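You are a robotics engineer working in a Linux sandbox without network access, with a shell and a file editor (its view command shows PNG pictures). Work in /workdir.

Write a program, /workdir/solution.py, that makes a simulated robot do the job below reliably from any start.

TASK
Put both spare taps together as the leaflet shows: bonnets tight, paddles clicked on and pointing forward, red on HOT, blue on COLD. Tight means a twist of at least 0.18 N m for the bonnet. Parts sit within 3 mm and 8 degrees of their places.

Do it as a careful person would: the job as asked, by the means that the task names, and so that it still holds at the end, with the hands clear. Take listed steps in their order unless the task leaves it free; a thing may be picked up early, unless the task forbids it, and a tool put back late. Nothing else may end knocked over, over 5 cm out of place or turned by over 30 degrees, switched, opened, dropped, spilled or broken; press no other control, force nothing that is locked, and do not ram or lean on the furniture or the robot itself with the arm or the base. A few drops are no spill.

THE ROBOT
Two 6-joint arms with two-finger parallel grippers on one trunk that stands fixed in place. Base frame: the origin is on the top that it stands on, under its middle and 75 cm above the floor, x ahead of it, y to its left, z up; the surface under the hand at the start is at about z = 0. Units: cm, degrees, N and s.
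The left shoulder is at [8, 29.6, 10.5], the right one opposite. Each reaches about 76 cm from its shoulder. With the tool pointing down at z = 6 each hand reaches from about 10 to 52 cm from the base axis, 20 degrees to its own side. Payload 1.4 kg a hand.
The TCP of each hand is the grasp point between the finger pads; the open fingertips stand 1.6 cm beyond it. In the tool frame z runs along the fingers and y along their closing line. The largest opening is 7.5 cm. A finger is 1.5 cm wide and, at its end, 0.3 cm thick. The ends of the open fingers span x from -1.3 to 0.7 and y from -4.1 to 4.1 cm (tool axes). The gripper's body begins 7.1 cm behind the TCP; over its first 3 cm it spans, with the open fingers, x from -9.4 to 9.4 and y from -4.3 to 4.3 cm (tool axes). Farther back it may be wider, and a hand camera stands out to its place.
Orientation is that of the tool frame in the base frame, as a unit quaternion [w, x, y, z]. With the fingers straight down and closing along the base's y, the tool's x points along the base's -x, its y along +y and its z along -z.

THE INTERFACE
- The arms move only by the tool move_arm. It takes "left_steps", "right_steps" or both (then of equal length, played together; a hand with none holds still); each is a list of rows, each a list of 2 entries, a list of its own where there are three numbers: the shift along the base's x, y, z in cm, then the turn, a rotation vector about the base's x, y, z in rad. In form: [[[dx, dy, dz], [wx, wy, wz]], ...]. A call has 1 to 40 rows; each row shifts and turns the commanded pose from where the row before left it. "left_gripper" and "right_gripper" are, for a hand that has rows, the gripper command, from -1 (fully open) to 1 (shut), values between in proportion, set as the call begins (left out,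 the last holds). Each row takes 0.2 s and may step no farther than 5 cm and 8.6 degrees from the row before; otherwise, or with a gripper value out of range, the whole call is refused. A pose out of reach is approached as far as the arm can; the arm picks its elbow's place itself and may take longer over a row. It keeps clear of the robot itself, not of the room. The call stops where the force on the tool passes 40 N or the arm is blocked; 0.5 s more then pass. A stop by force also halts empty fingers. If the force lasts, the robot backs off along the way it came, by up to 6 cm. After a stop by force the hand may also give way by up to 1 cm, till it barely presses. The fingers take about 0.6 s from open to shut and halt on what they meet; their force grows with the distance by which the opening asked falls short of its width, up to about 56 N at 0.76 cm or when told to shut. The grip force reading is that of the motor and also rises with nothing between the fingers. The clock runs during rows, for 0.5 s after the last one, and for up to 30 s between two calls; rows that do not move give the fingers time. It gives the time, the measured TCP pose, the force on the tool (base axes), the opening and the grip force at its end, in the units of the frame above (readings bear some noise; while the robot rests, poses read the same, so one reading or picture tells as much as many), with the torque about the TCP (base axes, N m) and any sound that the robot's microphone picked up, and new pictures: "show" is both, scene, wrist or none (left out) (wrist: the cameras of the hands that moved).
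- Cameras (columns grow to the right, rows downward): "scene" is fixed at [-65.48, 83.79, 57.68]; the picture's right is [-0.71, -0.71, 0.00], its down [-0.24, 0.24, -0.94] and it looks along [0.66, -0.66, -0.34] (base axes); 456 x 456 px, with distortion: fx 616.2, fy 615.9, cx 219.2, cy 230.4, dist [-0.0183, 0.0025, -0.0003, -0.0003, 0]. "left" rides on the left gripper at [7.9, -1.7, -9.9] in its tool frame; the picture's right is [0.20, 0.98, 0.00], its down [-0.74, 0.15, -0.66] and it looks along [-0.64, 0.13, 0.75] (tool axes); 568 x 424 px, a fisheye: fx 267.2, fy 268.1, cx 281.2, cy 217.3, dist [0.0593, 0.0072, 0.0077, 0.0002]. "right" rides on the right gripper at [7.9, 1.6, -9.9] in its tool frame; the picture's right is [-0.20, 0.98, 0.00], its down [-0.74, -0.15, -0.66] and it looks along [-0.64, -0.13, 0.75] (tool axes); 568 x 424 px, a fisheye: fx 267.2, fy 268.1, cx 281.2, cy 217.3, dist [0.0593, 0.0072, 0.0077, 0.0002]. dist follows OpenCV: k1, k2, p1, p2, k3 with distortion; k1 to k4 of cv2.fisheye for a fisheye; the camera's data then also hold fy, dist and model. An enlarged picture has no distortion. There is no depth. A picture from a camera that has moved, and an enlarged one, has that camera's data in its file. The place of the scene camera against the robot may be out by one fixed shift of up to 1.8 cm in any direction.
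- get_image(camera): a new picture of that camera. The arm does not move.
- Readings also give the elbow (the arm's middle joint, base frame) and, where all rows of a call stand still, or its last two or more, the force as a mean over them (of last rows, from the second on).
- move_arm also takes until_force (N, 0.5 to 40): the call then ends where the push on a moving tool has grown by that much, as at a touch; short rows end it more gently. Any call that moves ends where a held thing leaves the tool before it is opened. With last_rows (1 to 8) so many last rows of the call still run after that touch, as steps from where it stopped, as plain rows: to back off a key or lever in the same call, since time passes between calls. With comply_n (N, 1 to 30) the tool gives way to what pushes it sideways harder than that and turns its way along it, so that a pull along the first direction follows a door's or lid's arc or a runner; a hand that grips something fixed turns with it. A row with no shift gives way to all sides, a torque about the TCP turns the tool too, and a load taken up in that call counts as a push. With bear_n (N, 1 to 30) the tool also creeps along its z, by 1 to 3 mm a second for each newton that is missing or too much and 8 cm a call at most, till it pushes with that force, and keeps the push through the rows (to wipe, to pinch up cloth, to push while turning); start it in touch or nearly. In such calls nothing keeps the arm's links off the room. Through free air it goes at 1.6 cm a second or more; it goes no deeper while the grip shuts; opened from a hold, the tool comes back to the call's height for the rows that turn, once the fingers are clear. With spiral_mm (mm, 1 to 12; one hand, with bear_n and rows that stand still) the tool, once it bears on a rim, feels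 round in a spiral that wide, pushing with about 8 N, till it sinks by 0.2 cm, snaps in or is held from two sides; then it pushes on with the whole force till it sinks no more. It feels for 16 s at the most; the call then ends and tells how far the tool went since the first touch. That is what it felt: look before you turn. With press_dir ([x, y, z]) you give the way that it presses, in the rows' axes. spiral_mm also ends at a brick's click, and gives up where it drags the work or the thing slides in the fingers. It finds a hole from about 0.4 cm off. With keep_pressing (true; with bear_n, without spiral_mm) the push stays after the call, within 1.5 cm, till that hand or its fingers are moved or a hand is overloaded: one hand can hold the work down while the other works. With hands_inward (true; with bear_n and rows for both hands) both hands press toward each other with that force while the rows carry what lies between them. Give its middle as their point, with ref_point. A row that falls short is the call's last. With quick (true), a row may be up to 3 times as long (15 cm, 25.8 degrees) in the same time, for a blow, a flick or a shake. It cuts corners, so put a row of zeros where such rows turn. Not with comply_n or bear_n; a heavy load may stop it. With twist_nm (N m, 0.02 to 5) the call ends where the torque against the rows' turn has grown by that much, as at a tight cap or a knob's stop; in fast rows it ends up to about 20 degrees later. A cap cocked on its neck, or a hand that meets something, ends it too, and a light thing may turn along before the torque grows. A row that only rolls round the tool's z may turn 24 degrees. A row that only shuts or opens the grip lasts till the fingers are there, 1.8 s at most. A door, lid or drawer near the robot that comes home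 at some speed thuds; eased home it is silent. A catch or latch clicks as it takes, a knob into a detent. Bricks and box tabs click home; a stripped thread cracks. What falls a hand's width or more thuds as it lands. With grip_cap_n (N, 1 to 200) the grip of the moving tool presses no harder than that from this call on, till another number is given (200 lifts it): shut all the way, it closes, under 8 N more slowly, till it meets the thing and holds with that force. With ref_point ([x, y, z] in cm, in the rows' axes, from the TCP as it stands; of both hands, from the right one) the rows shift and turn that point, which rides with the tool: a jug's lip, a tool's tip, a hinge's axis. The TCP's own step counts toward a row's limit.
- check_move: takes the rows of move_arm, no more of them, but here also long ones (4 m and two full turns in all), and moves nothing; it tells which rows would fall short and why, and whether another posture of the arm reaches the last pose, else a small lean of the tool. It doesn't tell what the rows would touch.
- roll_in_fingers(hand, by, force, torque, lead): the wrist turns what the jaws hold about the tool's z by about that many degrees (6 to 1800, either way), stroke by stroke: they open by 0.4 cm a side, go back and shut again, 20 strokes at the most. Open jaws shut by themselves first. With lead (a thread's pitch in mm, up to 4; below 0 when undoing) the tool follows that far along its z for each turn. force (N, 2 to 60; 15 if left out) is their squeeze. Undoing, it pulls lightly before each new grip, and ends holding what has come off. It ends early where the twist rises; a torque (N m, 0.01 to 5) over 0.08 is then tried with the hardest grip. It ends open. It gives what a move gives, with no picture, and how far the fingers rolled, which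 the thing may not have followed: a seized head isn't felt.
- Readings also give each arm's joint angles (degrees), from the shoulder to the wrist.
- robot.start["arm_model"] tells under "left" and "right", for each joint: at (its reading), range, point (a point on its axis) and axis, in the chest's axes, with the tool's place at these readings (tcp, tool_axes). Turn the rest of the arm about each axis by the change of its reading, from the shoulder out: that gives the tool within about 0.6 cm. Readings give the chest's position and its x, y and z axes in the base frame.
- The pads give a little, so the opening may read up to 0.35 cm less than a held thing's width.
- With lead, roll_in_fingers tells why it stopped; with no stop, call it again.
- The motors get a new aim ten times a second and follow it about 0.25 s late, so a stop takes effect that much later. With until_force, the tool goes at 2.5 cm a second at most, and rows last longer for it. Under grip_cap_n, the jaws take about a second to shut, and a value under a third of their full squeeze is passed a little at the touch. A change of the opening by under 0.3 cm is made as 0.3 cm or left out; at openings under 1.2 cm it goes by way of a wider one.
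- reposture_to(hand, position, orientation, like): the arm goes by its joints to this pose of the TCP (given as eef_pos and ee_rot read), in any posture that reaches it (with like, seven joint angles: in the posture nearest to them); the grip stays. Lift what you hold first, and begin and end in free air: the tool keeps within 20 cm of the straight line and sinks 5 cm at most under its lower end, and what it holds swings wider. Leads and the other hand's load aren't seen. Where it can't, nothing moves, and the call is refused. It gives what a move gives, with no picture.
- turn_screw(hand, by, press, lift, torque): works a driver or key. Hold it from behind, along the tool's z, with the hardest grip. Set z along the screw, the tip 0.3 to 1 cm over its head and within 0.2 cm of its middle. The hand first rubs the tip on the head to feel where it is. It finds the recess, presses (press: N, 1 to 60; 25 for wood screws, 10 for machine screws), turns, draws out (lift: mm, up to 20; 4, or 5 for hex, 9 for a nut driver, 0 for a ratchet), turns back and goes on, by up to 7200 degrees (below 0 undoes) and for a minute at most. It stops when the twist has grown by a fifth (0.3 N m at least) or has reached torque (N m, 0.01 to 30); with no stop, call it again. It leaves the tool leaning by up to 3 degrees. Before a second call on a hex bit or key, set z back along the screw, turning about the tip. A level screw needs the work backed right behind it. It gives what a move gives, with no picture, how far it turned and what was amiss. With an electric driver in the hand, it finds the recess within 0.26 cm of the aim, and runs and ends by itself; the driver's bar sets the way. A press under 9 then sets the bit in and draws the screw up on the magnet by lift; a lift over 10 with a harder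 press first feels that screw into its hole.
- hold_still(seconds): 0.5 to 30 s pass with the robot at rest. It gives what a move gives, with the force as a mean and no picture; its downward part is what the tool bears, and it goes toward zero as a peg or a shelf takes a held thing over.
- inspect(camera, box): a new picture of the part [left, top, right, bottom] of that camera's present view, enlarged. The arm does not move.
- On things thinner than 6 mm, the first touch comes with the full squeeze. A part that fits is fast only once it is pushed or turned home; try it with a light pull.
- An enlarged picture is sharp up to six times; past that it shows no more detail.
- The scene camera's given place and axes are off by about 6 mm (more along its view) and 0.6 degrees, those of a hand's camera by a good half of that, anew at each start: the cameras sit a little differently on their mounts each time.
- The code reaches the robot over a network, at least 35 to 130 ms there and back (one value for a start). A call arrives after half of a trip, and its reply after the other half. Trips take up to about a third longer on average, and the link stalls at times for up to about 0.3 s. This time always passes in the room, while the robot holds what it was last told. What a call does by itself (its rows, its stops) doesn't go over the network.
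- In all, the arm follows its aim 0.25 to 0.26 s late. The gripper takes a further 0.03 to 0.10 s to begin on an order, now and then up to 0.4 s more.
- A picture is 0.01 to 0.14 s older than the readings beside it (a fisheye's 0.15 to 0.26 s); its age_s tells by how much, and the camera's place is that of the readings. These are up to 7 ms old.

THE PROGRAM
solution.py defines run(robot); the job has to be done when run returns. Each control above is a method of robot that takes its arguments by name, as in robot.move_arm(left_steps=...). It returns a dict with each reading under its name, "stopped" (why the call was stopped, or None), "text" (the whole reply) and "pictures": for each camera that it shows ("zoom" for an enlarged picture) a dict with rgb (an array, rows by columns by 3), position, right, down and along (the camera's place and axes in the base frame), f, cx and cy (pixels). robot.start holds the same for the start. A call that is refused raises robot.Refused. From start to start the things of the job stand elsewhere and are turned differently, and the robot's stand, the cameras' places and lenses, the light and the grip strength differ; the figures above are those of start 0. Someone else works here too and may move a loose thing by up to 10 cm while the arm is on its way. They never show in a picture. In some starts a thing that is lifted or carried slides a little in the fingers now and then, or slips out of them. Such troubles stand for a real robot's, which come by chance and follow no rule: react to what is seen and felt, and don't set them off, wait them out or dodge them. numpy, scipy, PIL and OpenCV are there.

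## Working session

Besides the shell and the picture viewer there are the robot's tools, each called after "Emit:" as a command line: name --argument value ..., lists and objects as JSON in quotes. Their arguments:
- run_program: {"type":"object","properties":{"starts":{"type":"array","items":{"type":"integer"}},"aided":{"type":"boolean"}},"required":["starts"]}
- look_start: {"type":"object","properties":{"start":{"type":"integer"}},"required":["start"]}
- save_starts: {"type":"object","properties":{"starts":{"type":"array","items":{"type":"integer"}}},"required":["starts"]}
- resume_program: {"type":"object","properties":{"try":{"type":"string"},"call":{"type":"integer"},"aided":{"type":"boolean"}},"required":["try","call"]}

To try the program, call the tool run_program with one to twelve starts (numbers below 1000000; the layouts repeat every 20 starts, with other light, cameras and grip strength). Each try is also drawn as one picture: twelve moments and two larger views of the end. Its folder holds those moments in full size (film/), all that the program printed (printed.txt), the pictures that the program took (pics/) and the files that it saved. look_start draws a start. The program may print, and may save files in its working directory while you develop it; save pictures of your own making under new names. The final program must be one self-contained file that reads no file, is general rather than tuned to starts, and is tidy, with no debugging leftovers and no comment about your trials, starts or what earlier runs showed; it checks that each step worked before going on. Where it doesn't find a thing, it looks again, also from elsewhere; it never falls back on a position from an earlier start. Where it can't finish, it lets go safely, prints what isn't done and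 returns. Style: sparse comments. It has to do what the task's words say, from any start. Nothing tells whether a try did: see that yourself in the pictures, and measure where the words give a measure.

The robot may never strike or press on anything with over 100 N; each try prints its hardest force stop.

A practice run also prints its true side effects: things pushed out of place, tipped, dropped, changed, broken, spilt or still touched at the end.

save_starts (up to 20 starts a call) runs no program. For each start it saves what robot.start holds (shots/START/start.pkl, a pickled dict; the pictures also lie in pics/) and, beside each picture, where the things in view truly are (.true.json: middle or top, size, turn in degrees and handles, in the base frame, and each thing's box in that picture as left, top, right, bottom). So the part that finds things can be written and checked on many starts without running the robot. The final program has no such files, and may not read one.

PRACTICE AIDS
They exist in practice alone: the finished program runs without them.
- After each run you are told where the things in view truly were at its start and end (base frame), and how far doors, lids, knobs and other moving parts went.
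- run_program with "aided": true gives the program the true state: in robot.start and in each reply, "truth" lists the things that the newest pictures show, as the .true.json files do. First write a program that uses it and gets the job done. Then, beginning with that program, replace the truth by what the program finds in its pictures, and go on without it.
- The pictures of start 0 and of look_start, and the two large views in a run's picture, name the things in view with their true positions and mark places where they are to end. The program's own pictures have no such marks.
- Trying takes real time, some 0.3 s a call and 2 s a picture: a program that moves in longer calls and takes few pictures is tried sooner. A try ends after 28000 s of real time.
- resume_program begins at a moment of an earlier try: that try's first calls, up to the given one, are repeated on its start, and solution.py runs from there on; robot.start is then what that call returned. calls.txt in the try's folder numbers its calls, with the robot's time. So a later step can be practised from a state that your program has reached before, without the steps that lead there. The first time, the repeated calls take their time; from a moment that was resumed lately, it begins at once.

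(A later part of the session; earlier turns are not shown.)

```bash
cd /workdir && cat src/h_job.py
```

```text
# ---------------------------------------------------------------- looking round

FRAMES = ([88, 2, 296, 210], [272, 2, 480, 210])


class Explorer:
    """Moves the arms about, keeps them calibrated, and finds the parts."""

    def __init__(self, robot):
        self.link = Link(robot)
        self.arms = [Arm(self.link, name) for name in ("right", "left")]
        self.calibration = Calibration(self.arms)
        self.scene = Scene(self.calibration)
        self.router = Router(self.scene)
        self.sightings = {arm: 0 for arm in self.arms}
        self.sweeps = 0
        self.lost = None  # where a part that has gone missing was last

    def perch(self, arm, swing, radius=21.0, z=16.0, roll=0):
        """An upright pose, swung by so many degrees toward the other arm."""
        return arm.unpolar(np.r_[-arm.side * swing * DEG, radius, z, roll * DEG, 0, 0, 0])

    def park(self, arm):
        goal = self.perch(arm, -10, z=14.5)
        if norm(arm.pose[:3, 3] - goal[:3, 3]) > 3:
            arm.move(self.router.route(arm, goal, arm.opening))

    def travel(self, arm, goal, opening=None):
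        for other in self.arms:
            if other is not arm:
                self.park(other)
        arm.move(self.router.route(arm, goal, max(arm.opening, opening or 0)), rest=2, opening=opening)

    def learn(self, arm):
        """Corrects the arm's model by a look at the board."""
        self.calibration.forget_nudge(arm)
        view, landmarks = arm.look(), self.scene.landmarks()
        blocks = arm.load
        see = functools.partial(self.calibration.see_board, arm, view, landmarks, blocks)
        if any(self.sightings.values()):
            settled = self.sightings[arm] > 1
            fitted = (settled and see()) or see(swivel(view, landmarks, self.scene.board, 22 if settled else 45, blocks))
        else:
            match, guess = find_labels(view, (28, -5), (12, 35))
            if match < 0.5:
                return False
            self.calibration.place = np.r_[guess[:2, 3], heading(guess[:3, 0])]
            fitted = see(guess)
        self.sightings[arm] += fitted
        self.follow_holder(view, blocks)
        return fitted

    def follow_holder(self, view, blocks):
        """Finds the holder anew if its labels are not where they were."""
        labels, holder = Shape([LABELS]), self.scene.holder
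        agreement = view.agreement(labels, holder, blocks + self.scene.blocks()[1:])
        if len(agreement) > 90 and agreement.mean() < 0.3:
            match, guess = find_labels(view, holder[:2, 3], (12, 12))
            if match > 0.5:
                T = fit([view], labels, guess, [0.5, 0.5, 0.001, 0.001, 0.001, 0.05], (6, 4, 3, 2), blocks)[0]
                self.scene.holder_on_board = inv(self.scene.board) @ T

    def check_camera(self, arm):
        """Finds how the camera sits on the hand, with the table behind the open fingers."""
        for swing in (-10, 10, -25, 25):
            arm.move(arm.arc(arm.pose, self.perch(arm, swing, z=14.5)), rest=2, opening=7.5)
            views = [arm.look()] + [arm.zoom(apply(arm.pose, (0, s * 3.75, 0.3)), 2.4) for s in (1, -1)]
            if self.calibration.see_fingers(arm, views) > 0.4:
                return
        raise Trouble(f"the {arm.name} camera does not show the fingers")

    def find_board(self):
        for arm in self.arms:
            for swing in (45, 20, 65, -5, -25):
                arm.move(arm.arc(arm.pose, self.perch(arm, swing)), rest=2)
                if self.learn(arm):
                    return
            arm.move(arm.arc(arm.pose, self.perch(arm, -10, z=14.5)))
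        raise Trouble("the tap holder is nowhere to be seen")

    def calibrate(self):
        if not any(self.sightings.values()):
            for arm in self.arms:
                self.check_camera(arm)
            self.find_board()
        for arm in self.arms:
            x, y, _ = apply(self.scene.holder, (-3.5, 0, 0))
            point = np.array([x, np.clip(y, arm.base[1] - 26, arm.base[1] + 26), 0])
            for roll in (0, 35, -35, 15, -15, 50, -50):
                goal = self.router.lookout(arm, point, roll * DEG) if self.sightings[arm] < 3 else None
                if goal is not None:
                    self.travel(arm, goal)
                    self.learn(arm)
        self.calibration.fix_board()

    def sweep(self, cells, least):
        """Yields enlarged views till they have covered the cells, as far as the cameras can."""
        options, roll = [], (0, 30, -30, 55, -55)[self.sweeps % 5]
        self.sweeps += 1
        perches = [(swing, 20.5, 16) for swing in range(-45, 91, 15)] + [(swing, 28, 14.5) for swing in range(-45, 76, 15)]
        for arm, perch in itertools.product(self.arms, perches):
            T = self.perch(arm, *perch, roll)
            if arm.reaches(T) and self.scene.room(arm, T, self.scene.obstacles(), finger_sweep(0.0, 7.5)) > 1:
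                view = arm.view(arm.lens, T)
                uv = view.project(cells)
                shown = ~hidden(cells, view.eye, view.blocks + self.scene.blocks(), 0.4)
                options.append((arm, T, [shown & np.all((uv > np.add(f[:2], 12)) & (uv < np.subtract(f[2:], 12)), 1) for f in FRAMES]))
        unseen, chosen = np.ones(len(cells), bool), []
        while options:
            arm, T, covers = max(options, key=lambda option: (np.any(option[2], 0) & unseen).sum())
            frames = [f for f, cover in zip(FRAMES, covers) if (cover & unseen).sum() >= least]
            if not frames:
                break
            chosen.append((arm, T, frames))
            unseen &= ~np.any(covers, 0)
        chosen.sort(key=lambda c: (-c[0].side, c[0].polar(c[1])[0]))
        for arm, T, frames in chosen:
            self.travel(arm, T, 7.5)
            self.learn(arm)
            for frame in frames:
                yield arm.enlarge(frame)

    def zone(self, beyond=0):
        """Points a little above the board and the table round it."""
        x, y = np.meshgrid(np.arange(-15 - beyond, 13.5, 1.5), np.arange(-33 - beyond, 41 + beyond, 1.5))
        cells = apply(self.scene.board, np.c_[x.ravel(), y.ravel(), np.zeros(x.size)])
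        cells[:, 2] = self.scene.floor(cells) + 0.8
        return cells[~self.scene.on_robot(cells) & ((cells[:, 2] < PLATE_TOP) | (beyond > 0))]

    def survey(self, cells, least, wanted=None, count=0):
        """Maps the parts among the cells, or stops when it knows of so many of a wanted kind."""
        for view in self.sweep(cells, least):
            for thing in sight(view, self.scene, wanted):
                self.scene.enter(thing, close=False)
            if wanted and len(self.scene.likeliest(wanted, count)) == count:
                return

    def glance(self, arm, point):
        """Brings the map up to date round a point below the hand."""
        view = arm.zoom(point, 5.5)
        view.blocks += arm.load
        for thing in sight(view, self.scene):
            if thing.score > thing.kind.least + 0.05:
                former = [relocate(view, self.scene, t, 0.6) for t in self.scene.things if t.same(thing)]
                self.scene.enter(strongest([thing, *former]), close=True)

    def relocate(self, arm, thing, reach):
        """Measures a part below the hand anew. One that has gone is struck off the map."""
        seen = relocate(arm.zoom(thing.middle, thing.kind.radius + reach + 0.6), self.scene, thing, reach)
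        if seen is None:
            self.scene.things.remove(thing)
            self.scene.ghosts.append(thing)
            self.lost = thing.middle
            raise Trouble(f"the {thing.kind.name} is not where it was")
        thing.T = seen.T


# ---------------------------------------------------------------- the job

class Job(Explorer):
    def __init__(self, robot):
        super().__init__(robot)
        self.tight = set()
        self.setbacks = 0

    def lacking(self, kind):
        taps = {"red paddle": ["HOT"], "blue paddle": ["COLD"]}.get(kind.name, TAPS)
        return [name for name in taps if kind not in self.scene.fitted[name]]

    def plan(self, kind, source=None):
        return Plan(self.scene, self.arms, kind, self.lacking(kind), source, self.setbacks)

    def choose(self, things, arm=None):
        plans = [(self.plan(thing.kind, thing), thing) for thing in things]
        try:
            return simplest(lambda relays: [plan.pickup(arm, thing, relays) for plan, thing in plans])
        except Trouble:
            for thing in things:
                thing.misses += 2
            raise

    def take(self, kind):
        """Picks up the part of a kind that is easiest to get onto a tap."""
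        _, arm, G, _, _, thing = self.choose(self.scene.likeliest(kind, len(self.lacking(kind))))
        self.travel(arm, shifted(G, HOVER * UP), kind.gape)
        self.learn(arm)
        self.glance(arm, thing.middle)
        thing = next(filter(thing.same, self.scene.things), None)
        if thing is None:
            raise Trouble(f"what looked like a {kind.name} is something else")
        self.relocate(arm, thing, 0.5)
        _, _, G, held, _, _ = self.choose([thing], arm)
        if np.abs(gap(arm.pose, shifted(G, HOVER * UP)) * [1, 1, 1, 8, 8, 8]).max() > 1:
            self.travel(arm, shifted(G, HOVER * UP))
            self.learn(arm)
        grasp = inv(thing.T) @ G
        thing.misses += 1
        arm.move(between(arm.pose, shifted(G, 3.2 * UP)) + [shifted(G, 2 * UP)])
        self.relocate(arm, thing, 0.4)
        self.grasp(arm, thing.T @ grasp, held)
        self.scene.things.remove(thing)
        self.lift(arm)

    def grasp(self, arm, G, held):
        """Lowers the open fingers round a part and shuts them."""
        kind = held.kind
        if arm.lower([shifted(G, 1.3 * UP), G], 5) > 0.45:
            raise Trouble(f"something is in the way of the fingers at the {kind.name}")
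        arm.settle(G, 0.12)
        arm.close(kind.force)
        if not arm.grips(kind):
            raise Trouble(f"the fingers missed the {kind.name}")
        arm.held = Thing(kind, shifted(held.T, gap(arm.pose, G)[:3] * [1, 0, 1]))

    def lift(self, arm):
        find_held(arm.eye_load(), arm, lifted=False)
        arm.rise(HOVER)

    def put_down(self, step):
        arm, kind, T = step.arm, step.held.kind, step.G @ step.held.T
        spot = self.scene.grounded(apply(T, kind.middle))
        self.travel(arm, shifted(step.G, HOVER * UP))
        self.learn(arm)
        self.glance(arm, spot)
        if any(norm((t.middle - spot)[:2]) < t.kind.radius / 2 + kind.radius + 0.5 for t in self.scene.things):
            raise Trouble(f"the place for the {kind.name} is taken")
        find_held(arm.eye_load(), arm, lifted=True)
        G = T @ inv(arm.held.T)
        if not arm.grips(kind) or arm.lower([shifted(G, 3 * UP), shifted(G, 0.8 * UP), shifted(G, -0.15 * UP)], 3) > 1.5:
            raise Trouble(f"the {kind.name} could not be put down")
        arm.open(kind.gape)
        if abs(T[2, 2]) > 0.9 and kind.round:
            T = kind.resting(align(T[:3, 2], UP * T[2, 2]) @ T[:3, :3], spot)
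        self.scene.enter(Thing(kind, T, evidence=200), close=True)
        arm.rise(HOVER)

    def sight_tap(self, arm, name, tap):
        """Measures the held part and the tap below it in one view. Gives the tap's pose."""
        kind = arm.held.kind
        low, high = apply(tap, 5.8 * UP), apply(arm.pose @ arm.held.T, kind.middle * [1, 1, 2])
        view = arm.zoom((low + high) / 2, 0.36 * norm(high - low) + 1.6)
        if not (arm.grips(kind) and find_held(view, arm, lifted=True)):
            arm.held.misses += 2
            raise Trouble(f"the {kind.name} does not sit in the fingers as it should")
        tap = find_tap(view, self.scene, name, shifted(tap, -tap[2, 3] * UP), arm.load)
        if tap is None:
            raise Trouble(f"the {name} tap is not to be seen")
        return tap

    def insert(self, step):
        """Brings the held part over its tap, by sight, lowers it till it is guided, and lets go."""
        arm, kind, name = step.arm, step.held.kind, step.tap
        turned = (inv(self.scene.tap(name)) @ step.G @ step.held.T)[:3, :3]
        # The camera is unsure of a spring's distance, so further tries go a little nearer and farther.
        aside = (0, 0.15, -0.15)[arm.held.misses % 3 * kind.shape.wiry] * tool_turn(yaw_of(step.G))[:, 0]

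        def over(height):
            return shifted(tap @ pose(turned, height * UP) @ inv(arm.held.T), aside)

        def guided():
            T = inv(tap) @ arm.pose @ arm.held.T
            return T[2, 3] < kind.release + (0.35 if kind.firm else 0.5) and angle(T[:3, 2], UP) < 9 * DEG

        tap, self.link.snapped = self.scene.tap(name), False
        start = over(kind.entry + 0.7)
        self.travel(arm, arm.headroom(start, 1.2) if kind.round else shifted(start, 3.0 * arm.side * start[:3, 1]))
        self.learn(arm)
        tap = self.sight_tap(arm, name, self.scene.tap(name))
        arm.move(arm.line(over(kind.entry + 0.45)) + [over(kind.aim)])
        arm.settle(over(kind.aim))
        for tolerance in (0.055, 0.07, 0.085, 0.1) if kind.round else ():
            tap = self.sight_tap(arm, name, tap)
            miss = gap(over(kind.aim) @ arm.held.T, arm.pose @ arm.held.T)
            if norm(miss[:2]) < tolerance and norm(miss[3:5]) < 2 * DEG:
                break
            arm.move(arm.line(over(kind.aim)))
        goal = over(kind.release - 0.2)
        arm.lower([over(kind.aim - 0.25), shifted(goal, max(0, RIM + 0.15 - apply(goal, FINGERTIP)[:, 2].min()) * UP)])
        for _ in range(2):
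            if kind.firm and not guided():
                arm.play([], rest=3, bear_n=8, spiral_mm=3.5, press_dir=[0, 0, -1])
        if not (find_held(arm.eye_load(), arm, lifted=True, blocks=self.scene.mouth(name, tap)) and guided()):
            arm.held.misses += 1
            raise Trouble(f"the {kind.name} did not go onto the {name} tap")
        if not kind.round:
            self.click(arm)
        self.lost = tap[:3, 3]
        arm.open(kind.gape)
        arm.rise(max(2.5, kind.entry + 0.7 - kind.release))
        if not self.check_tap(arm, kind, name):
            raise Trouble(f"the {kind.name} is not on the {name} tap")

    def click(self, arm):
        """Presses a paddle till it is heard to snap on."""
        for force in (20, 26, 32):
            arm.move([shifted(arm.pose, -d * UP) for d in np.arange(0.3, 2.5, 0.3)], rest=0, until_force=force)
            if self.link.snapped:
                return
        arm.held.misses += 1
        raise Trouble("the paddle did not click on")

    def check_tap(self, arm, kind, name):
        """Looks for a part on the tap below the hand. Books it if it sits well, else takes it off again."""
        tap = self.scene.tap(name)
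        view = arm.zoom(apply(tap, (-kind.middle[0], 0, 7.8 + (not kind.round))), kind.radius + 1.4)
        found = find_tap(view, self.scene, name, tap, placed(self.scene.seat(kind, name, kind.release), kind.shape.solids))
        tap = found if found is not None and kind.round else tap
        seen = find_on_tap(view, self.scene, kind, name, tap)
        if seen is None:
            return False
        self.lost = None
        seated = (inv(tap) @ seen.T)[2, 3] < kind.release + 0.4 and angle(seen.T[:3, 2], UP) < 10 * DEG
        if seated and (kind.round or self.link.snapped):
            self.scene.fitted[name].append(kind)
            return True
        R = tool_turn(yaw_of(arm.pose))
        G = pose(R, apply(seen.T, kind.grips[0] * UP) - 1.15 * R[:, 2])
        G = shifted(G, max(0, RIM + 0.15 - apply(G, FINGERTIP)[:, 2].min()) * UP)
        self.lost = tap[:3, 3]
        self.grasp(arm, G, Thing(kind, pose(align(R.T @ seen.T[:3, 2], R.T @ seen.T[:3, 2] * [1, 0, 1])) @ inv(G) @ seen.T))
        self.lost, arm.held.misses = None, 3
        self.lift(arm)
        return True

    def visit(self, name, gape, roll=0.0):
        """Brings the nearer hand over a tap. Gives its arm."""
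        foot = self.scene.tap(name)[:3, 3]
        arm = min(self.arms, key=lambda arm: norm(foot - arm.base))
        self.travel(arm, arm.headroom(pose(tool_turn(heading(foot - arm.base) + roll), foot + 10.5 * UP), 2.0), gape)
        self.learn(arm)
        return arm

    def screw(self, name):
        """Turns a bonnet down its thread, stroke by stroke, and tightens it."""
        kind, gape = KINDS["bonnet"], 4.8
        arm = self.visit(name, gape, 100 * DEG)
        swing = heading(self.scene.tap(name)[:3, 3] - arm.base)

        def measure():
            return find_bonnet(arm.zoom(apply(tap, 7.4 * UP), 2.9), name, tap)

        def grasp(roll):
            return pose(tool_turn(swing + roll * DEG), apply(tap, (height + 2.6) * UP))

        def stroke(degrees, step, sink=0.0):
            n = int(abs(degrees) / step) + 1
            return [shifted(about(tap, -degrees * t * DEG * UP) @ arm.pose, -sink * t * UP) for t in np.arange(1, n + 1) / n]

        tap = self.scene.tap(name)
        tap, height = measure()
        arm.lower([shifted(grasp(100), 1.8 * UP), grasp(100)], 6)
        for _ in range(9):
            tap, height = measure()
            arm.settle(grasp(100), 0.08)
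            arm.close(kind.force)
            if not arm.grips(kind):
                raise Trouble(f"the fingers missed the {name} bonnet")
            if height > 6.62:
                stopped = arm.move(stroke(200, 7), rest=0, bear_n=6, twist_nm=0.25)["stopped"]
            else:
                stopped = arm.move(stroke(200, 7, 0.16), rest=0, twist_nm=0.15)["stopped"]
            arm.open(gape)
            arm.move(arm.arc(arm.pose, grasp(40 if stopped else 100)))
            if stopped:
                break
        else:
            raise Trouble(f"the {name} bonnet does not run home")
        tap, height = measure()
        arm.settle(grasp(40), 0.08)
        arm.close(45)
        if height > kind.seat + 0.2:
            arm.move(stroke(-60, 7))
            raise Trouble(f"the {name} bonnet binds above its seat")
        stops = []
        while len(stops) < 3 and sum(stops) < 2:
            stops.append(bool(arm.move(stroke(45, 2.5), rest=0, twist_nm=0.45)["stopped"]))
        arm.open(gape)
        arm.rise(3.5)
        if not all(stops[-2:]):
            raise Trouble(f"the {name} bonnet is not tight yet")
        self.tight.add(name)

    def search(self, kind):
        """Looks for a missing part round where it was last; if none is left on the map, all over."""
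        taps, cells = self.lacking(kind), self.zone(9)
        lost, self.lost = self.lost, None
        if len(self.scene.likeliest(kind, 2)) >= len(taps):
            return
        if lost is not None:
            for name in taps:
                if norm((self.scene.tap(name)[:3, 3] - lost)[:2]) < 4 and self.check_tap(self.visit(name, kind.gape), kind, name):
                    return
            self.survey(cells[norm((cells - lost)[:, :2]) < 15], 5, kind, len(taps))
        if not self.scene.likeliest(kind, 1):
            self.survey(cells, 4, kind, 1)
        if not self.scene.likeliest(kind, 1):
            if not any(self.check_tap(self.visit(name, kind.gape), kind, name) for name in taps):
                self.scene.ghosts = []
                for thing in self.scene.things:
                    thing.misses = 0
                raise Trouble(f"no {kind.name} is to be had")

    def fit(self, kind):
        """Gets one more part of a kind onto a tap."""
        lacking = self.lacking(kind)
        for _ in range(14):
            arm = next((arm for arm in self.arms if arm.held), None)
            if arm:
                plan = self.plan(kind)
                step = simplest(lambda relays: [plan.onward(arm, arm.held, relays if arm.held.misses < 3 and relays < 3 else -1)])
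                (self.insert if step.tap else self.put_down)(step)
            elif self.lost is not None or not self.scene.likeliest(kind, 1):
                self.search(kind)
            else:
                self.take(kind)
            if self.lacking(kind) != lacking:
                return
        raise Trouble(f"the {kind.name} does not get to a tap")

    def recover(self):
        """Frees the hands after a step went wrong. A part that is still held stays so."""
        for arm in self.arms:
            if arm.held:
                arm.play([], rest=5)
                if not arm.grips(arm.held.kind):
                    self.lost, arm.held = arm.pose[:3, 3], None
            if arm.shut and not arm.held:
                arm.open(arm.opening + 1.3)
            if arm.pose[2, 3] < 12:
                arm.play(arm.rows(arm.line(arm.headroom(arm.pose, HOVER))))

    def insist(self, action, *arguments):
        for self.setbacks in range(12):
            try:
                if self.setbacks:
                    self.recover()
                return action(*arguments)
            except Trouble as trouble:
                print(f"{trouble}; trying again")
        raise Trouble("too many setbacks")

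    def assemble(self):
        self.insist(self.calibrate)
        self.insist(self.survey, self.zone(), 8)
        for kind in KINDS.values():
            while self.lacking(kind):
                self.insist(self.fit, kind)
                for name in TAPS:
                    if KINDS["bonnet"] in self.scene.fitted[name] and name not in self.tight:
                        self.insist(self.screw, name)

    def leave(self):
        """Puts down whatever is still held and takes the hands away."""
        self.recover()
        for arm in self.arms:
            if arm.held:
                plan = Plan(self.scene, self.arms, arm.held.kind, TAPS, setbacks=self.setbacks)
                self.put_down(simplest(lambda relays: [plan.putdown(arm, arm.held, -1)]))
            self.park(arm)

    def undone(self):
        missing = [f"{kind.name} on {name}" for kind in KINDS.values() for name in self.lacking(kind)]
        return missing + [f"bonnet tight on {name}" for name in TAPS if name not in self.tight]


def run(robot):
    job = Job(robot)
    for stage in (job.assemble, functools.partial(job.insist, job.leave)):
        try:
            stage()
        except Trouble as trouble:
            print(f"giving up: {trouble}")
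    print("not done: " + ", ".join(job.undone()) if job.undone() else "both taps are put together")
```

```bash
cd /workdir && cat src/f_find.py src/b_shapes.py
```

```text
# ---------------------------------------------------------------- finding things

TINTS = {"orange": (0.48, -0.03), "red": (0.66, -0.36), "blue": (-0.42, -0.12), "plain": (-0.04, 0.0), "green": (-0.1, 0.13)}


def tint_names(colours):
    return np.array(list(TINTS))[norm(colours[..., None, :2] - np.array(list(TINTS.values()))).argmin(-1)]


def erase_board(view, scene):
    """Mutes the edges of the board and its label, and wipes off the lettering, which looks much like a spring."""
    view.known, view.cache = np.zeros((*view.rgb.shape[:2], 2), np.float32), {}
    for edge in moved(scene.board, np.vstack([TAG, BOARD, BOARD - [0, 0, 0.35, 0, 0, 0, 0]])[::4]):
        ends = view.project(edge[:3] + np.outer((-0.45, 0.45), edge[3:6]))
        if view.inside(ends, -20).all():
            a = 2 * heading(ends[1] - ends[0])
            cv2.line(view.known, *ends.round().astype(int).tolist(), (-np.cos(a), -np.sin(a)), int(0.2 * view.scale(edge[:3])) + 9)
    corners = apply(scene.board, [(-12.15, -2.9, 0.5), (-10.75, -2.9, 0.5), (-10.75, 2.9, 0.5), (-12.15, 2.9, 0.5)])
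    label = cv2.fillPoly(np.zeros(view.rgb.shape[:2], np.uint8), [view.project(corners).clip(-2000, 2000).astype(np.int32)], 1) > 0
    if label.sum() > 200:
        size = 2 * int(0.3 * view.scale(corners.mean(0))) + 3
        paper = label & (cv2.medianBlur(view.rgb, size).mean(2) > 0.65 * np.percentile(view.rgb[label].mean(1), 80))
        wiped = cv2.morphologyEx(view.rgb, cv2.MORPH_CLOSE, np.ones((size // 2, size // 2)))
        view.rgb = np.where(paper[..., None], wiped, view.rgb)


def seeds(view, scene, blocks):
    """Pixels round which sharp edges run all ways that the board does not explain, or colour shows."""
    step = 0.16
    frame = np.array([(0, 0), (1, 0), (0, 1), (1, 1)]) * view.size
    corners = apply(inv(scene.board), view.on_plane(frame, BOARD_TOP))[:, :2].clip((-24, -50), (14.5, 50))
    x, y = np.meshgrid(*(np.arange(a, b + step, step) for a, b in zip(corners.min(0), corners.max(0))))
    points = apply(scene.board, np.dstack([x, y, np.full(x.shape, BOARD_TOP)]))
    uv = view.project(points)
    free = view.inside(uv) & ~scene.on_robot(points)
    studs = [s for thing in scene.studs() for s in thing.solids]
    free[free] = ~hidden(points[free], view.eye, view.blocks + blocks + studs, 0.3)
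    busy = 0.15 * cv2.GaussianBlur(1.0 * free * (norm(chroma(view.sample(uv, 1.5))) > 0.35), (0, 0), 0.8 / step)
    for sigma in (1.0, 1.5):
        grain = view.grain(sigma, fine=True)
        edges = view.sample(uv, 0, np.dstack([grain, norm(grain)]) * (norm(grain) ** 2)[..., None])
        edges = cv2.GaussianBlur(edges * free[..., None], (0, 0), 0.55 / step)
        busy += (edges[..., 2] - 0.75 * norm(edges[..., :2])) / 2
    peaks = (busy >= cv2.dilate(busy, np.ones((11, 11)))) & (busy > 0.05)
    return uv[peaks][np.argsort(-busy[peaks])[:24]]


def refine(view, kind, T, doubt, blocks=(), reaches=(8, 6, 4, 3, 3)):
    """Fits a resting thing. doubt is in its place (level, in height), its yaw and its tilt."""
    level, height, yaw, tilt = doubt
    if kind.round and abs(T[2, 2]) > 0.9:
        yaw = 1e-3
    spread = carried(inv(T) @ pose(p=apply(T, kind.middle)), [level, level, height, tilt, tilt, yaw])
    return fit([view], kind.shape, T, spread, reaches, blocks)[0]


def slid(view, shape, T, middle, reach, blocks=()):
    """A pose shifted on the level by up to about reach, to where the shape meets the picture's edges best."""
    centre = apply(T, middle)
    scale = view.scale(centre)
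    sigma = (1.0 if shape.wiry else 2.0) + 0.5 * (scale > 35)
    shift, support = view.slide(shape, T, 8 * np.ceil(reach * scale / 8), blocks, sigma)
    return shifted(T, view.on_plane(view.project(centre) + shift, centre[2]) - centre), support


def judged(view, kind, T, blocks):
    agreement = view.agreement(kind.shape, T, blocks, kind.shape.blur)
    uv = view.outline(kind.shape, T, blocks)[1]
    spots = len(np.unique(np.round(uv / (0.14 * view.scale(T[:3, 3]))), axis=0))
    return Thing(kind, T, agreement.mean(), (agreement.mean() - kind.least + 0.15) * spots * (0.5 if kind.shape.wiry else 1))


def match(view, scene, kind, pixel, leans, reach, blocks):
    """The resting Thing of a kind that best explains the edges near a pixel, or None."""
    point = scene.grounded(view.on_plane(pixel, scene.floor(view.on_plane(pixel, 1.0)) + min(kind.height / 2, 1.3)))
    tries = [slid(view, kind.shape, kind.resting(R, point), kind.middle, reach, blocks) for R in kind.postures(leans)]
    found = []
    for T, support in sorted(tries, key=lambda pair: -pair[1])[:3]:
        if support > 0.6 * kind.least:
            centre = apply(T, kind.middle)
            lift = scene.floor(apply(T, kind.grips[1] * UP)) - point[2]
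            T = shifted(T, view.on_plane(view.project(centre), centre[2] + lift) - centre)
            T = refine(view, kind, T, (0.5, 0.12, 0.15, 0.002 if kind.round else 0.05), blocks, (12, 9, 6, 4, 3)[2 * kind.round:])
            thing = judged(view, kind, T, blocks)
            if thing.score > kind.least and covers(view, thing, pixel, 0.4):
                tint = tint_names(view.tint(kind.shape, T, blocks))
                if tint == kind.tint or (tint, kind.shape) in (("green", STEM), ("green", SPRING)):
                    found.append(thing)
    return strongest(found)


def covers(view, thing, pixel, margin):
    return hidden(view.on_plane(pixel, -1.0)[None], view.eye, thing.solids, margin)[0]


def shown(view, thing, blocks):
    """The share of a thing that a view would show."""
    points = apply(thing.T, thing.kind.skin)
    return np.mean(view.inside(view.project(points)) & ~hidden(points, view.eye, view.blocks + blocks, 0.0))


def sight(view, scene, wanted=None):
    """All the parts that an enlarged view shows. A wanted kind is looked for on the holder's plate as well."""
    erase_board(view, scene)
    found, blocks = [], scene.blocks()
    for pixel in seeds(view, scene, blocks[1:] if wanted else blocks):
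        if any(covers(view, thing, pixel, 0.25) for thing in found):
            continue
        patch = pixel + 0.6 * view.scale(view.on_plane(pixel, 1.0)) * np.mgrid[-1:1:7j, -1:1:7j].reshape(2, -1).T
        names = tint_names(chroma(view.sample(patch, 1.5)))
        tints = [t for t in ("orange", "red", "blue") if np.mean(names == t) > 0.15] or ["plain"]
        kinds = [kind for kind in KINDS.values() if kind.tint in tints]
        if wanted and scene.floor(view.on_plane(pixel, PLATE_TOP), 0.5) == PLATE_TOP:
            kinds = [wanted]
        hiding = blocks + [s for thing in found for s in thing.solids]
        best = strongest(match(view, scene, kind, pixel, kind.leans[:1], kind.radius + 0.2, hiding) for kind in kinds)
        if best is None or best.score < best.kind.least + 0.15:
            best = strongest([best] + [match(view, scene, kind, pixel, kind.leans[1:], kind.radius + 0.2, hiding) for kind in kinds])
        if best and scene.floor(best.middle) == PLATE_TOP and best.score < best.kind.least + 0.17:
            continue
        if best and not any(norm(best.middle - other.middle) < 1.0 for other in found + scene.studs()):
            found.append(best)
    return [thing for thing in found if shown(view, thing, blocks) > 0.6 and not scene.on_robot(thing.middle)]


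def relocate(view, scene, thing, reach):
    """A resting thing as a close view shows it near where it was, or None."""
    kind, T = thing.kind, thing.T
    erase_board(view, scene)
    blocks = scene.blocks() + [s for other in scene.things if other is not thing and other.score > 0.6 for s in other.solids]
    T = slid(view, kind.shape, T, kind.middle, reach, blocks)[0]
    T = refine(view, kind, T, (0.5, 0.05 if kind.shape.wiry else 0.2, 0.15, 0.002 if kind.round else 0.06), blocks)
    seen = judged(view, kind, T, blocks)
    return seen if seen.score > 0.75 * kind.least else None


def find_held(view, arm, lifted, blocks=()):
    """Measures how the part sits in the fingers. Tells whether it was seen.

    Closing on it may have moved it on the level; once lifted, it may have slid down or swung.
    Its size in the picture tells its distance, except for the spring's.
    """
    tool, kind = arm.pose, arm.held.kind
    shape = Squeezed(CUP, (arm.opening + 0.04) / kind.width) if kind.shape is CUP else kind.shape
    pivot, before = pose(tool_turn(yaw_of(tool)), apply(tool, (0, 0, 1.15))), tool @ arm.held.T
    doubt = [0.15, 0.02, 0.15] if not shape.wiry else [0.015, 0.02, 0.1] if lifted else [0.15, 0.02, 0.015]
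    tilt = np.array([0.5, 0.3 if shape.wiry else 2 if lifted else 0.7, 1 if kind.round else 5]) * DEG

    def score(T, blur=shape.blur):
        return view.support(shape, T, blocks, blur)

    def fitted(T, reaches):
        return fit([view], shape, T, carried(inv(T) @ pivot, [*doubt, *tilt]), reaches, blocks)[0]

    found = [before if lifted and shape.wiry else fitted(before, (7, 5, 4, 3))]
    if shape.wiry or not lifted or score(found[0]) < arm.held.score - 0.06:
        shifts = np.outer(np.arange(-1.2, 1.21, 0.075), UP) if lifted else np.outer(np.arange(-0.45, 0.46, 0.075), pivot[:3, 0])
        swings = np.array([0, 4, -4, 9, -9, 15, -15, 22, -22, 30, -30, 39, -39] if lifted else [0]) * DEG
        ways = [(shifted(about(pivot, [0, swing, 0]) @ before, shift), 0.08 * norm(shift) + 0.3 * abs(swing))
                for shift in shifts for swing in swings]
        ways.sort(key=lambda way: way[1] - score(way[0], shape.blur if shape.wiry else 3.0))
        found += [fitted(T, (7, 5, 4, 3)) for T, _ in ways[:1]] if shape.wiry else [
            fitted(fitted(T, (14, 10, 7)), (5, 4, 3)) for T, _ in ways[:3]]
    T = max(found, key=lambda T: score(T) + 0.04 * (lifted and T is found[0]))
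    if score(T) < 0.8 * kind.least:
        return False
    arm.held.T, arm.held.score = inv(tool) @ T, score(T)
    return True


def find_tap(view, scene, name, tap, blocks):
    """The pose of a tap's foot, from a close view of its body or, once that is on, of its bonnet; or None."""
    fitted = scene.fitted[name]
    shape, height = (BONNET, KINDS["bonnet"].seat) if KINDS["bonnet"] in fitted else (TAP, 0.0)
    blocks = blocks + [s for kind in fitted if kind.shape is not shape for s in placed(shifted(tap, kind.seat * UP), kind.shape.solids)]
    T = slid(view, shape, shifted(tap, height * UP), (0, 0, 6.5 - height), 0.6, blocks)[0]
    T = fit([view], shape, T, [0.5, 0.5, 0.07, 0.003, 0.003, 0.001], (8, 6, 4, 3, 3), blocks)[0]
    if view.support(shape, T, blocks, 1.5) < 0.45:
        return None
    return pose(tap[:3, :3], apply(T, (0, 0, 6.5 - height)) - 6.5 * UP)


def find_bonnet(view, name, tap):
    """The pose of a tap's foot and the height of its bonnet, wherever that is on the thread."""
    blocks, tries = placed(shifted(tap, KINDS["valve stem"].seat * UP), STEM.solids), []
    for z in np.arange(5.94, 7.0, 0.08):
        both = Shape([moved(pose(p=z * UP), BONNET.fixed), TAP.fixed], [(1.69, z, z + 2.55), *TAP.walls])
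        T = slid(view, both, shifted(tap, -tap[2, 3] * UP), 7 * UP, 0.5, blocks)[0]
        T = fit([view], both, T, [0.2, 0.2, 0.03, 0.001, 0.001, 0.001], (6, 4, 3), blocks)[0]
        tries.append((view.support(both, T, blocks, 1.5), z, T))
    support, z, T = max(tries, key=lambda found: found[0])
    if support < 0.45:
        raise Trouble(f"the {name} bonnet is not to be seen")
    return T, z


def find_on_tap(view, scene, kind, name, tap):
    """A part of a kind that sits on a tap, upright or askew, or None."""
    blocks, wiry = scene.mouth(name, tap), kind.shape.wiry
    askew = [turn(a * UP) @ [t * DEG, 0, 0] for t in (10, 20, 30, 40) for a in np.arange(12) * np.pi / 6]
    # The tap's rim can pass for a spring, so a low one has to show against the stem's plain disc.
    bare = wiry and view.support(kind.shape, shifted(tap, 6.95 * UP), blocks) < 0.1
    found = []
    for tilts, step, least in (([np.zeros(3)], 0.15, max(kind.least, 0.35 + 0.1 * bare)), (askew, 0.4, 0.5)):
        feet = [tap @ pose(turn(np.pi * UP), z * UP) for z in np.arange(kind.seat + 1.5 * bare, kind.entry + 0.1, step)]
        poses = [about(shifted(T, kind.middle[2] * UP), tilt) @ T for T in feet for tilt in tilts]
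        tries = [slid(view, kind.shape, T, kind.middle, 0.2 if len(tilts) == 1 else 0.4, blocks) for T in poses]
        tries = [judged(view, kind, T, blocks) for T, _ in sorted(tries, key=lambda pair: -pair[1])[:12]]
        for thing in sorted(tries, key=lambda thing: -thing.evidence)[:3]:
            doubt = (0.1, 0.1, 0.15, 0.01) if wiry else (0.15, 0.15, 0.15, 0.03 if len(tilts) == 1 else 0.1)
            seen = judged(view, kind, refine(view, kind, thing.T, doubt, blocks, (12, 8, 6, 4, 3)[2 * wiry:]), blocks)
            if seen.score > least and tint_names(view.tint(kind.shape, seen.T, blocks)) == kind.tint:
                found.append(seen)
        if found and (wiry or strongest(found).score > 0.7):
            break
    return strongest(found)

# ---------------------------------------------------------------- shapes
# An edge sample is a row of point, tangent and kind. The side that is lighter, redder or bluer
# lies to the left of the tangent. A TEXTURE sample has a sure direction but no sure place.

LIGHT, RED, BLUE, ANY, TEXTURE = range(5)


def line(a, b, n, kind=ANY):
    a, b = np.array(a, float), np.array(b, float)
    t = 0.04 + 0.92 * (np.arange(n) + 0.5) / n
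    return np.c_[a + t[:, None] * (b - a), np.tile(unit(b - a), (n, 1)), np.full(n, kind)]


def chain(corners, step, kind=ANY):
    corners = np.array(corners, float)
    return np.vstack([line(a, b, int(norm(b - a) / step) + 1, kind) for a, b in zip(corners, corners[1:])])


def rectangle(x0, x1, y0, y1, z, step, kind):
    return chain([(x0, y0, z), (x1, y0, z), (x1, y1, z), (x0, y1, z), (x0, y0, z)], step, kind)


def ring(r, z, step=0.12, kind=ANY, way=1):
    n = int(2 * np.pi * r / step)
    a = np.arange(n) * 2 * np.pi / n
    c, s = np.cos(a), np.sin(a)
    return np.c_[r * c, r * s, z + 0 * a, -way * s, way * c, 0 * a, np.full(n, kind)]


def moved(T, edges):
    return np.c_[apply(T, edges[:, :3]), edges[:, 3:6] @ T[:3, :3].T, edges[:, 6]]


class Shape:
    """Fixed edges, round walls (radius, foot, top) about z, and further solids."""
    wiry, blur = False, 1.5

    def __init__(self, edges, walls=(), solids=()):
        self.fixed = np.vstack(edges)
        self.walls = walls
        self.solids = [cylinder(*w) for w in walls] + list(solids)

    def edges(self, eye):
        found = [self.fixed]
        far = np.hypot(eye[0], eye[1])
        for r, z0, z1 in self.walls:
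            if far > 1.5 * r:
                for a in heading(eye) + np.array([1, -1]) * np.arccos(r / far):
                    x, y = r * np.cos(a), r * np.sin(a)
                    found.append(chain([(x, y, z0), (x, y, z1)], 0.12))
        found = np.vstack(found)
        return found[~hidden(found[:, :3], eye, self.solids, -0.025)]


class Coil(Shape):
    """Wire wound about z: a texture on its outside, and on its inside where that shows through an end."""
    wiry, blur = True, 1.0

    def __init__(self, outer, inner, length):
        turns = np.linspace(0.1, length - 0.08, 8)
        super().__init__([ring(outer, z, 0.12, ANY if z in turns[[0, -1]] else TEXTURE) for z in turns]
                         + [ring(inner + 0.04, z) for z in (0.02, length)], [(outer, turns[0], turns[-1])])
        self.lining, self.inner, self.length = np.vstack([ring(inner, z, 0.12, TEXTURE) for z in turns]), inner, length

    def edges(self, eye):
        sight = eye - self.lining[:, :3]
        exits = self.lining[:, :3] + sight * ((np.clip(eye[2], 0, self.length) - self.lining[:, 2]) / sight[:, 2])[:, None]
        return np.vstack([super().edges(eye), self.lining[norm(exits[:, :2]) < self.inner - 0.03]])


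class Squeezed(Shape):
    """A soft shape, narrowed along its y."""

    def __init__(self, shape, share):
        self.shape, self.scale = shape, np.array([1, min(share, 1), 1])

    def edges(self, eye):
        found = self.shape.edges(eye / self.scale)
        return np.c_[found[:, :3] * self.scale, unit(found[:, 3:6] * self.scale), found[:, 6]]


class Landmarks(Shape):
    """The board's outline and some marks on it, sampled evenly as seen from the eye."""

    def edges(self, eye):
        outline = BOARD.copy()
        outline[((eye - outline[:, :3]) * np.cross(UP, outline[:, 3:6])).sum(1) > 0, 2] = 0.05
        found = np.vstack([outline, self.fixed])
        sight = found[:, :3] - eye
        span = MARK_STEP * norm(np.cross(found[:, 3:6], unit(sight))) / norm(sight)
        found = found[np.diff(np.floor(np.cumsum(span) / 0.022), prepend=0) > 0]
        return found[~hidden(found[:, :3], eye, self.solids, -0.025)]


def round_shape(rings, walls):
    return Shape([ring(*r) for r in rings], walls)


BOARD_TOP, PLATE_TOP = 0.5, 1.6
RIM = 7.12
TAPS = {"HOT": np.array([-0.215, 5.0, 0]), "COLD": np.array([-0.215, -5.0, 0])}
HOLDER_SOLIDS = [box(-5, 5, -10, 10, 0, PLATE_TOP - 0.08), box(2.9, 3.8, -8.5, 8.5, 0, 5.85)] + [
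    solid for x, y, _ in TAPS.values()
    for solid in (cylinder(1.35, 4.2, RIM, x, y), cylinder(1.65, 5.75, 6.05, x, y),
                  cylinder(0.55, 2.6, 4.2, x, y), box(x, 3, y - 0.7, y + 0.7, 4.2, 5.6))]
TAP_WALL = [solid for a in np.arange(12) * np.pi / 6 for solid in placed(pose(turn(a * UP)), [box(1.05, 1.3, -0.35, 0.35, 4.2, 7.05)])]
MARK_STEP = 0.2
LABELS = np.vstack([rectangle(-4.595, -2.765, 2.19, 7.795, PLATE_TOP, MARK_STEP, RED),
                    rectangle(-4.595, -2.765, -7.795, -2.19, PLATE_TOP, MARK_STEP, BLUE)])
BOARD = rectangle(-12.445, 12.47, 28.915, -28.915, 0.4, MARK_STEP, LIGHT)
TAG = rectangle(-12.075, -10.85, -6.0, 6.0, BOARD_TOP, MARK_STEP, LIGHT)

FINGER = np.array([(0.70, 0.30, 1.35), (0.74, 0.757, -1.31), (0.78, 2.22, -4.85),
                   (0.65, 0.0, 1.45), (-0.58, -0.035, 1.26), (-4.31, 0.15, -3.06)])
FINGER_PARTS = [
    [(0.66, 0, 1.55), (0.68, 0.28, 1.55), (-0.56, 0, 1.55), (-0.56, 0.28, 1.55),
     (0.74, 0.03, -1.3), (0.74, 0.76, -1.3), (-2.85, 0.08, -1.3), (-2.85, 0.6, -1.3)],
    [(0.74, 0.03, -1.3), (0.74, 0.76, -1.3), (-2.85, 0.08, -1.3), (-2.85, 0.6, -1.3),
     (0.78, 0.2, -4.85), (0.78, 2.22, -4.85), (-6.2, 0.2, -4.85), (-6.2, 1.2, -4.85)],
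    [(0.8, 0.2, -4.85), (0.8, 2.3, -4.85), (-6.2, 0.2, -4.0), (-9.4, 0.2, -4.85), (-9.4, 0.8, -4.85),
     (0.8, 0.2, -7.1), (0.8, 2.3, -7.1), (-9.4, 0.2, -6), (-9.4, 0.8, -6)]]
FINGER_SOLIDS = {s: [hull(np.array(p) * [1, s, 1]) for p in FINGER_PARTS] for s in (1, -1)}
PALM = box(-9.4, 1.1, -4.5, 4.5, -10, -5.8)


def hand_solids(opening):
    return [PALM] + [solid for s in (1, -1) for solid in placed(pose(p=(0, s * opening / 2, 0)), FINGER_SOLIDS[s])]


def finger_outline(opening):
    """The outline of the open fingers as the hand's own camera sees it."""
    found = []
    for s in (1, -1):
        tip, kink, root, pad, heel, back = (FINGER + [0, opening / 2, 0]) * [1, s, 1]
        for corners in ((tip, kink, root), (back, heel, pad)):
            found.append(chain(corners[::s], 0.12, LIGHT))
        found.append(line(*[pad + [0, s * 0.02, 0], pad + [0, s * 0.08, 0]][::s], 4, LIGHT))
    return Shape(found)


def paddle_shape():
    top = np.array([(0.6, -0.6, 1.38), (2.6, -1.7, 1.0), (4.99, -1.385, 0.43),
                    (4.99, 1.385, 0.43), (2.6, 1.7, 1.0), (0.6, 0.6, 1.38)])
    low = top - 0.37 * UP
    edges = [ring(0.9, 0.108), ring(0.9, 1.5), ring(0.8, 1.6), chain(top, 0.14), chain(low, 0.14), chain(top[[1, 4]], 0.2)]
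    return Shape(edges, [(0.9, 0.108, 1.5)], [hull(np.vstack([top[i], low[i]])) for i in ([0, 1, 4, 5], [1, 2, 3, 4])])


CUP = round_shape([(0.955, 0.143), (0.955, 0.54), (0.955, 1.907), (0.905, 1.966), (0.62, 1.966), (0.497, 1.84)],
                  [(0.955, 0.143, 1.84)])
STEM = round_shape([(0.85, 1.09), (0.85, 1.337), (0.3, 4.29), (0.2, 4.395), (0.46, 0.03)],
                   [(0.85, 1.09, 1.337), (0.3, 1.337, 4.29), (0.46, 0.03, 1.09)])
SPRING = Coil(0.595, 0.46, 1.42)
BONNET = round_shape([(1.38, 0.02), (1.69, 0.02), (1.695, 2.55), (1.645, 2.61), (0.373, 2.575)], [(1.69, 0.02, 2.55)])
PADDLE = paddle_shape()
TAP = round_shape([(0.993, 7.0), (1.116, RIM), (1.299, RIM), (1.351, 7.07), (1.548, 5.926), (1.601, 5.876),
                   (1.601, 5.675), (1.349, 4.234)], [(1.351, 5.926, 7.0), (1.601, 5.675, 5.876), (1.349, 4.234, 5.675)])
SOCKET = round_shape([(1.0, 0.0), (1.0, 0.82), (0.5, 0.82)], [(1.0, 0.0, 0.82)])
PEG = round_shape([(0.3, 0.0), (0.3, 0.6)], [(0.3, 0.0, 0.6)])
```

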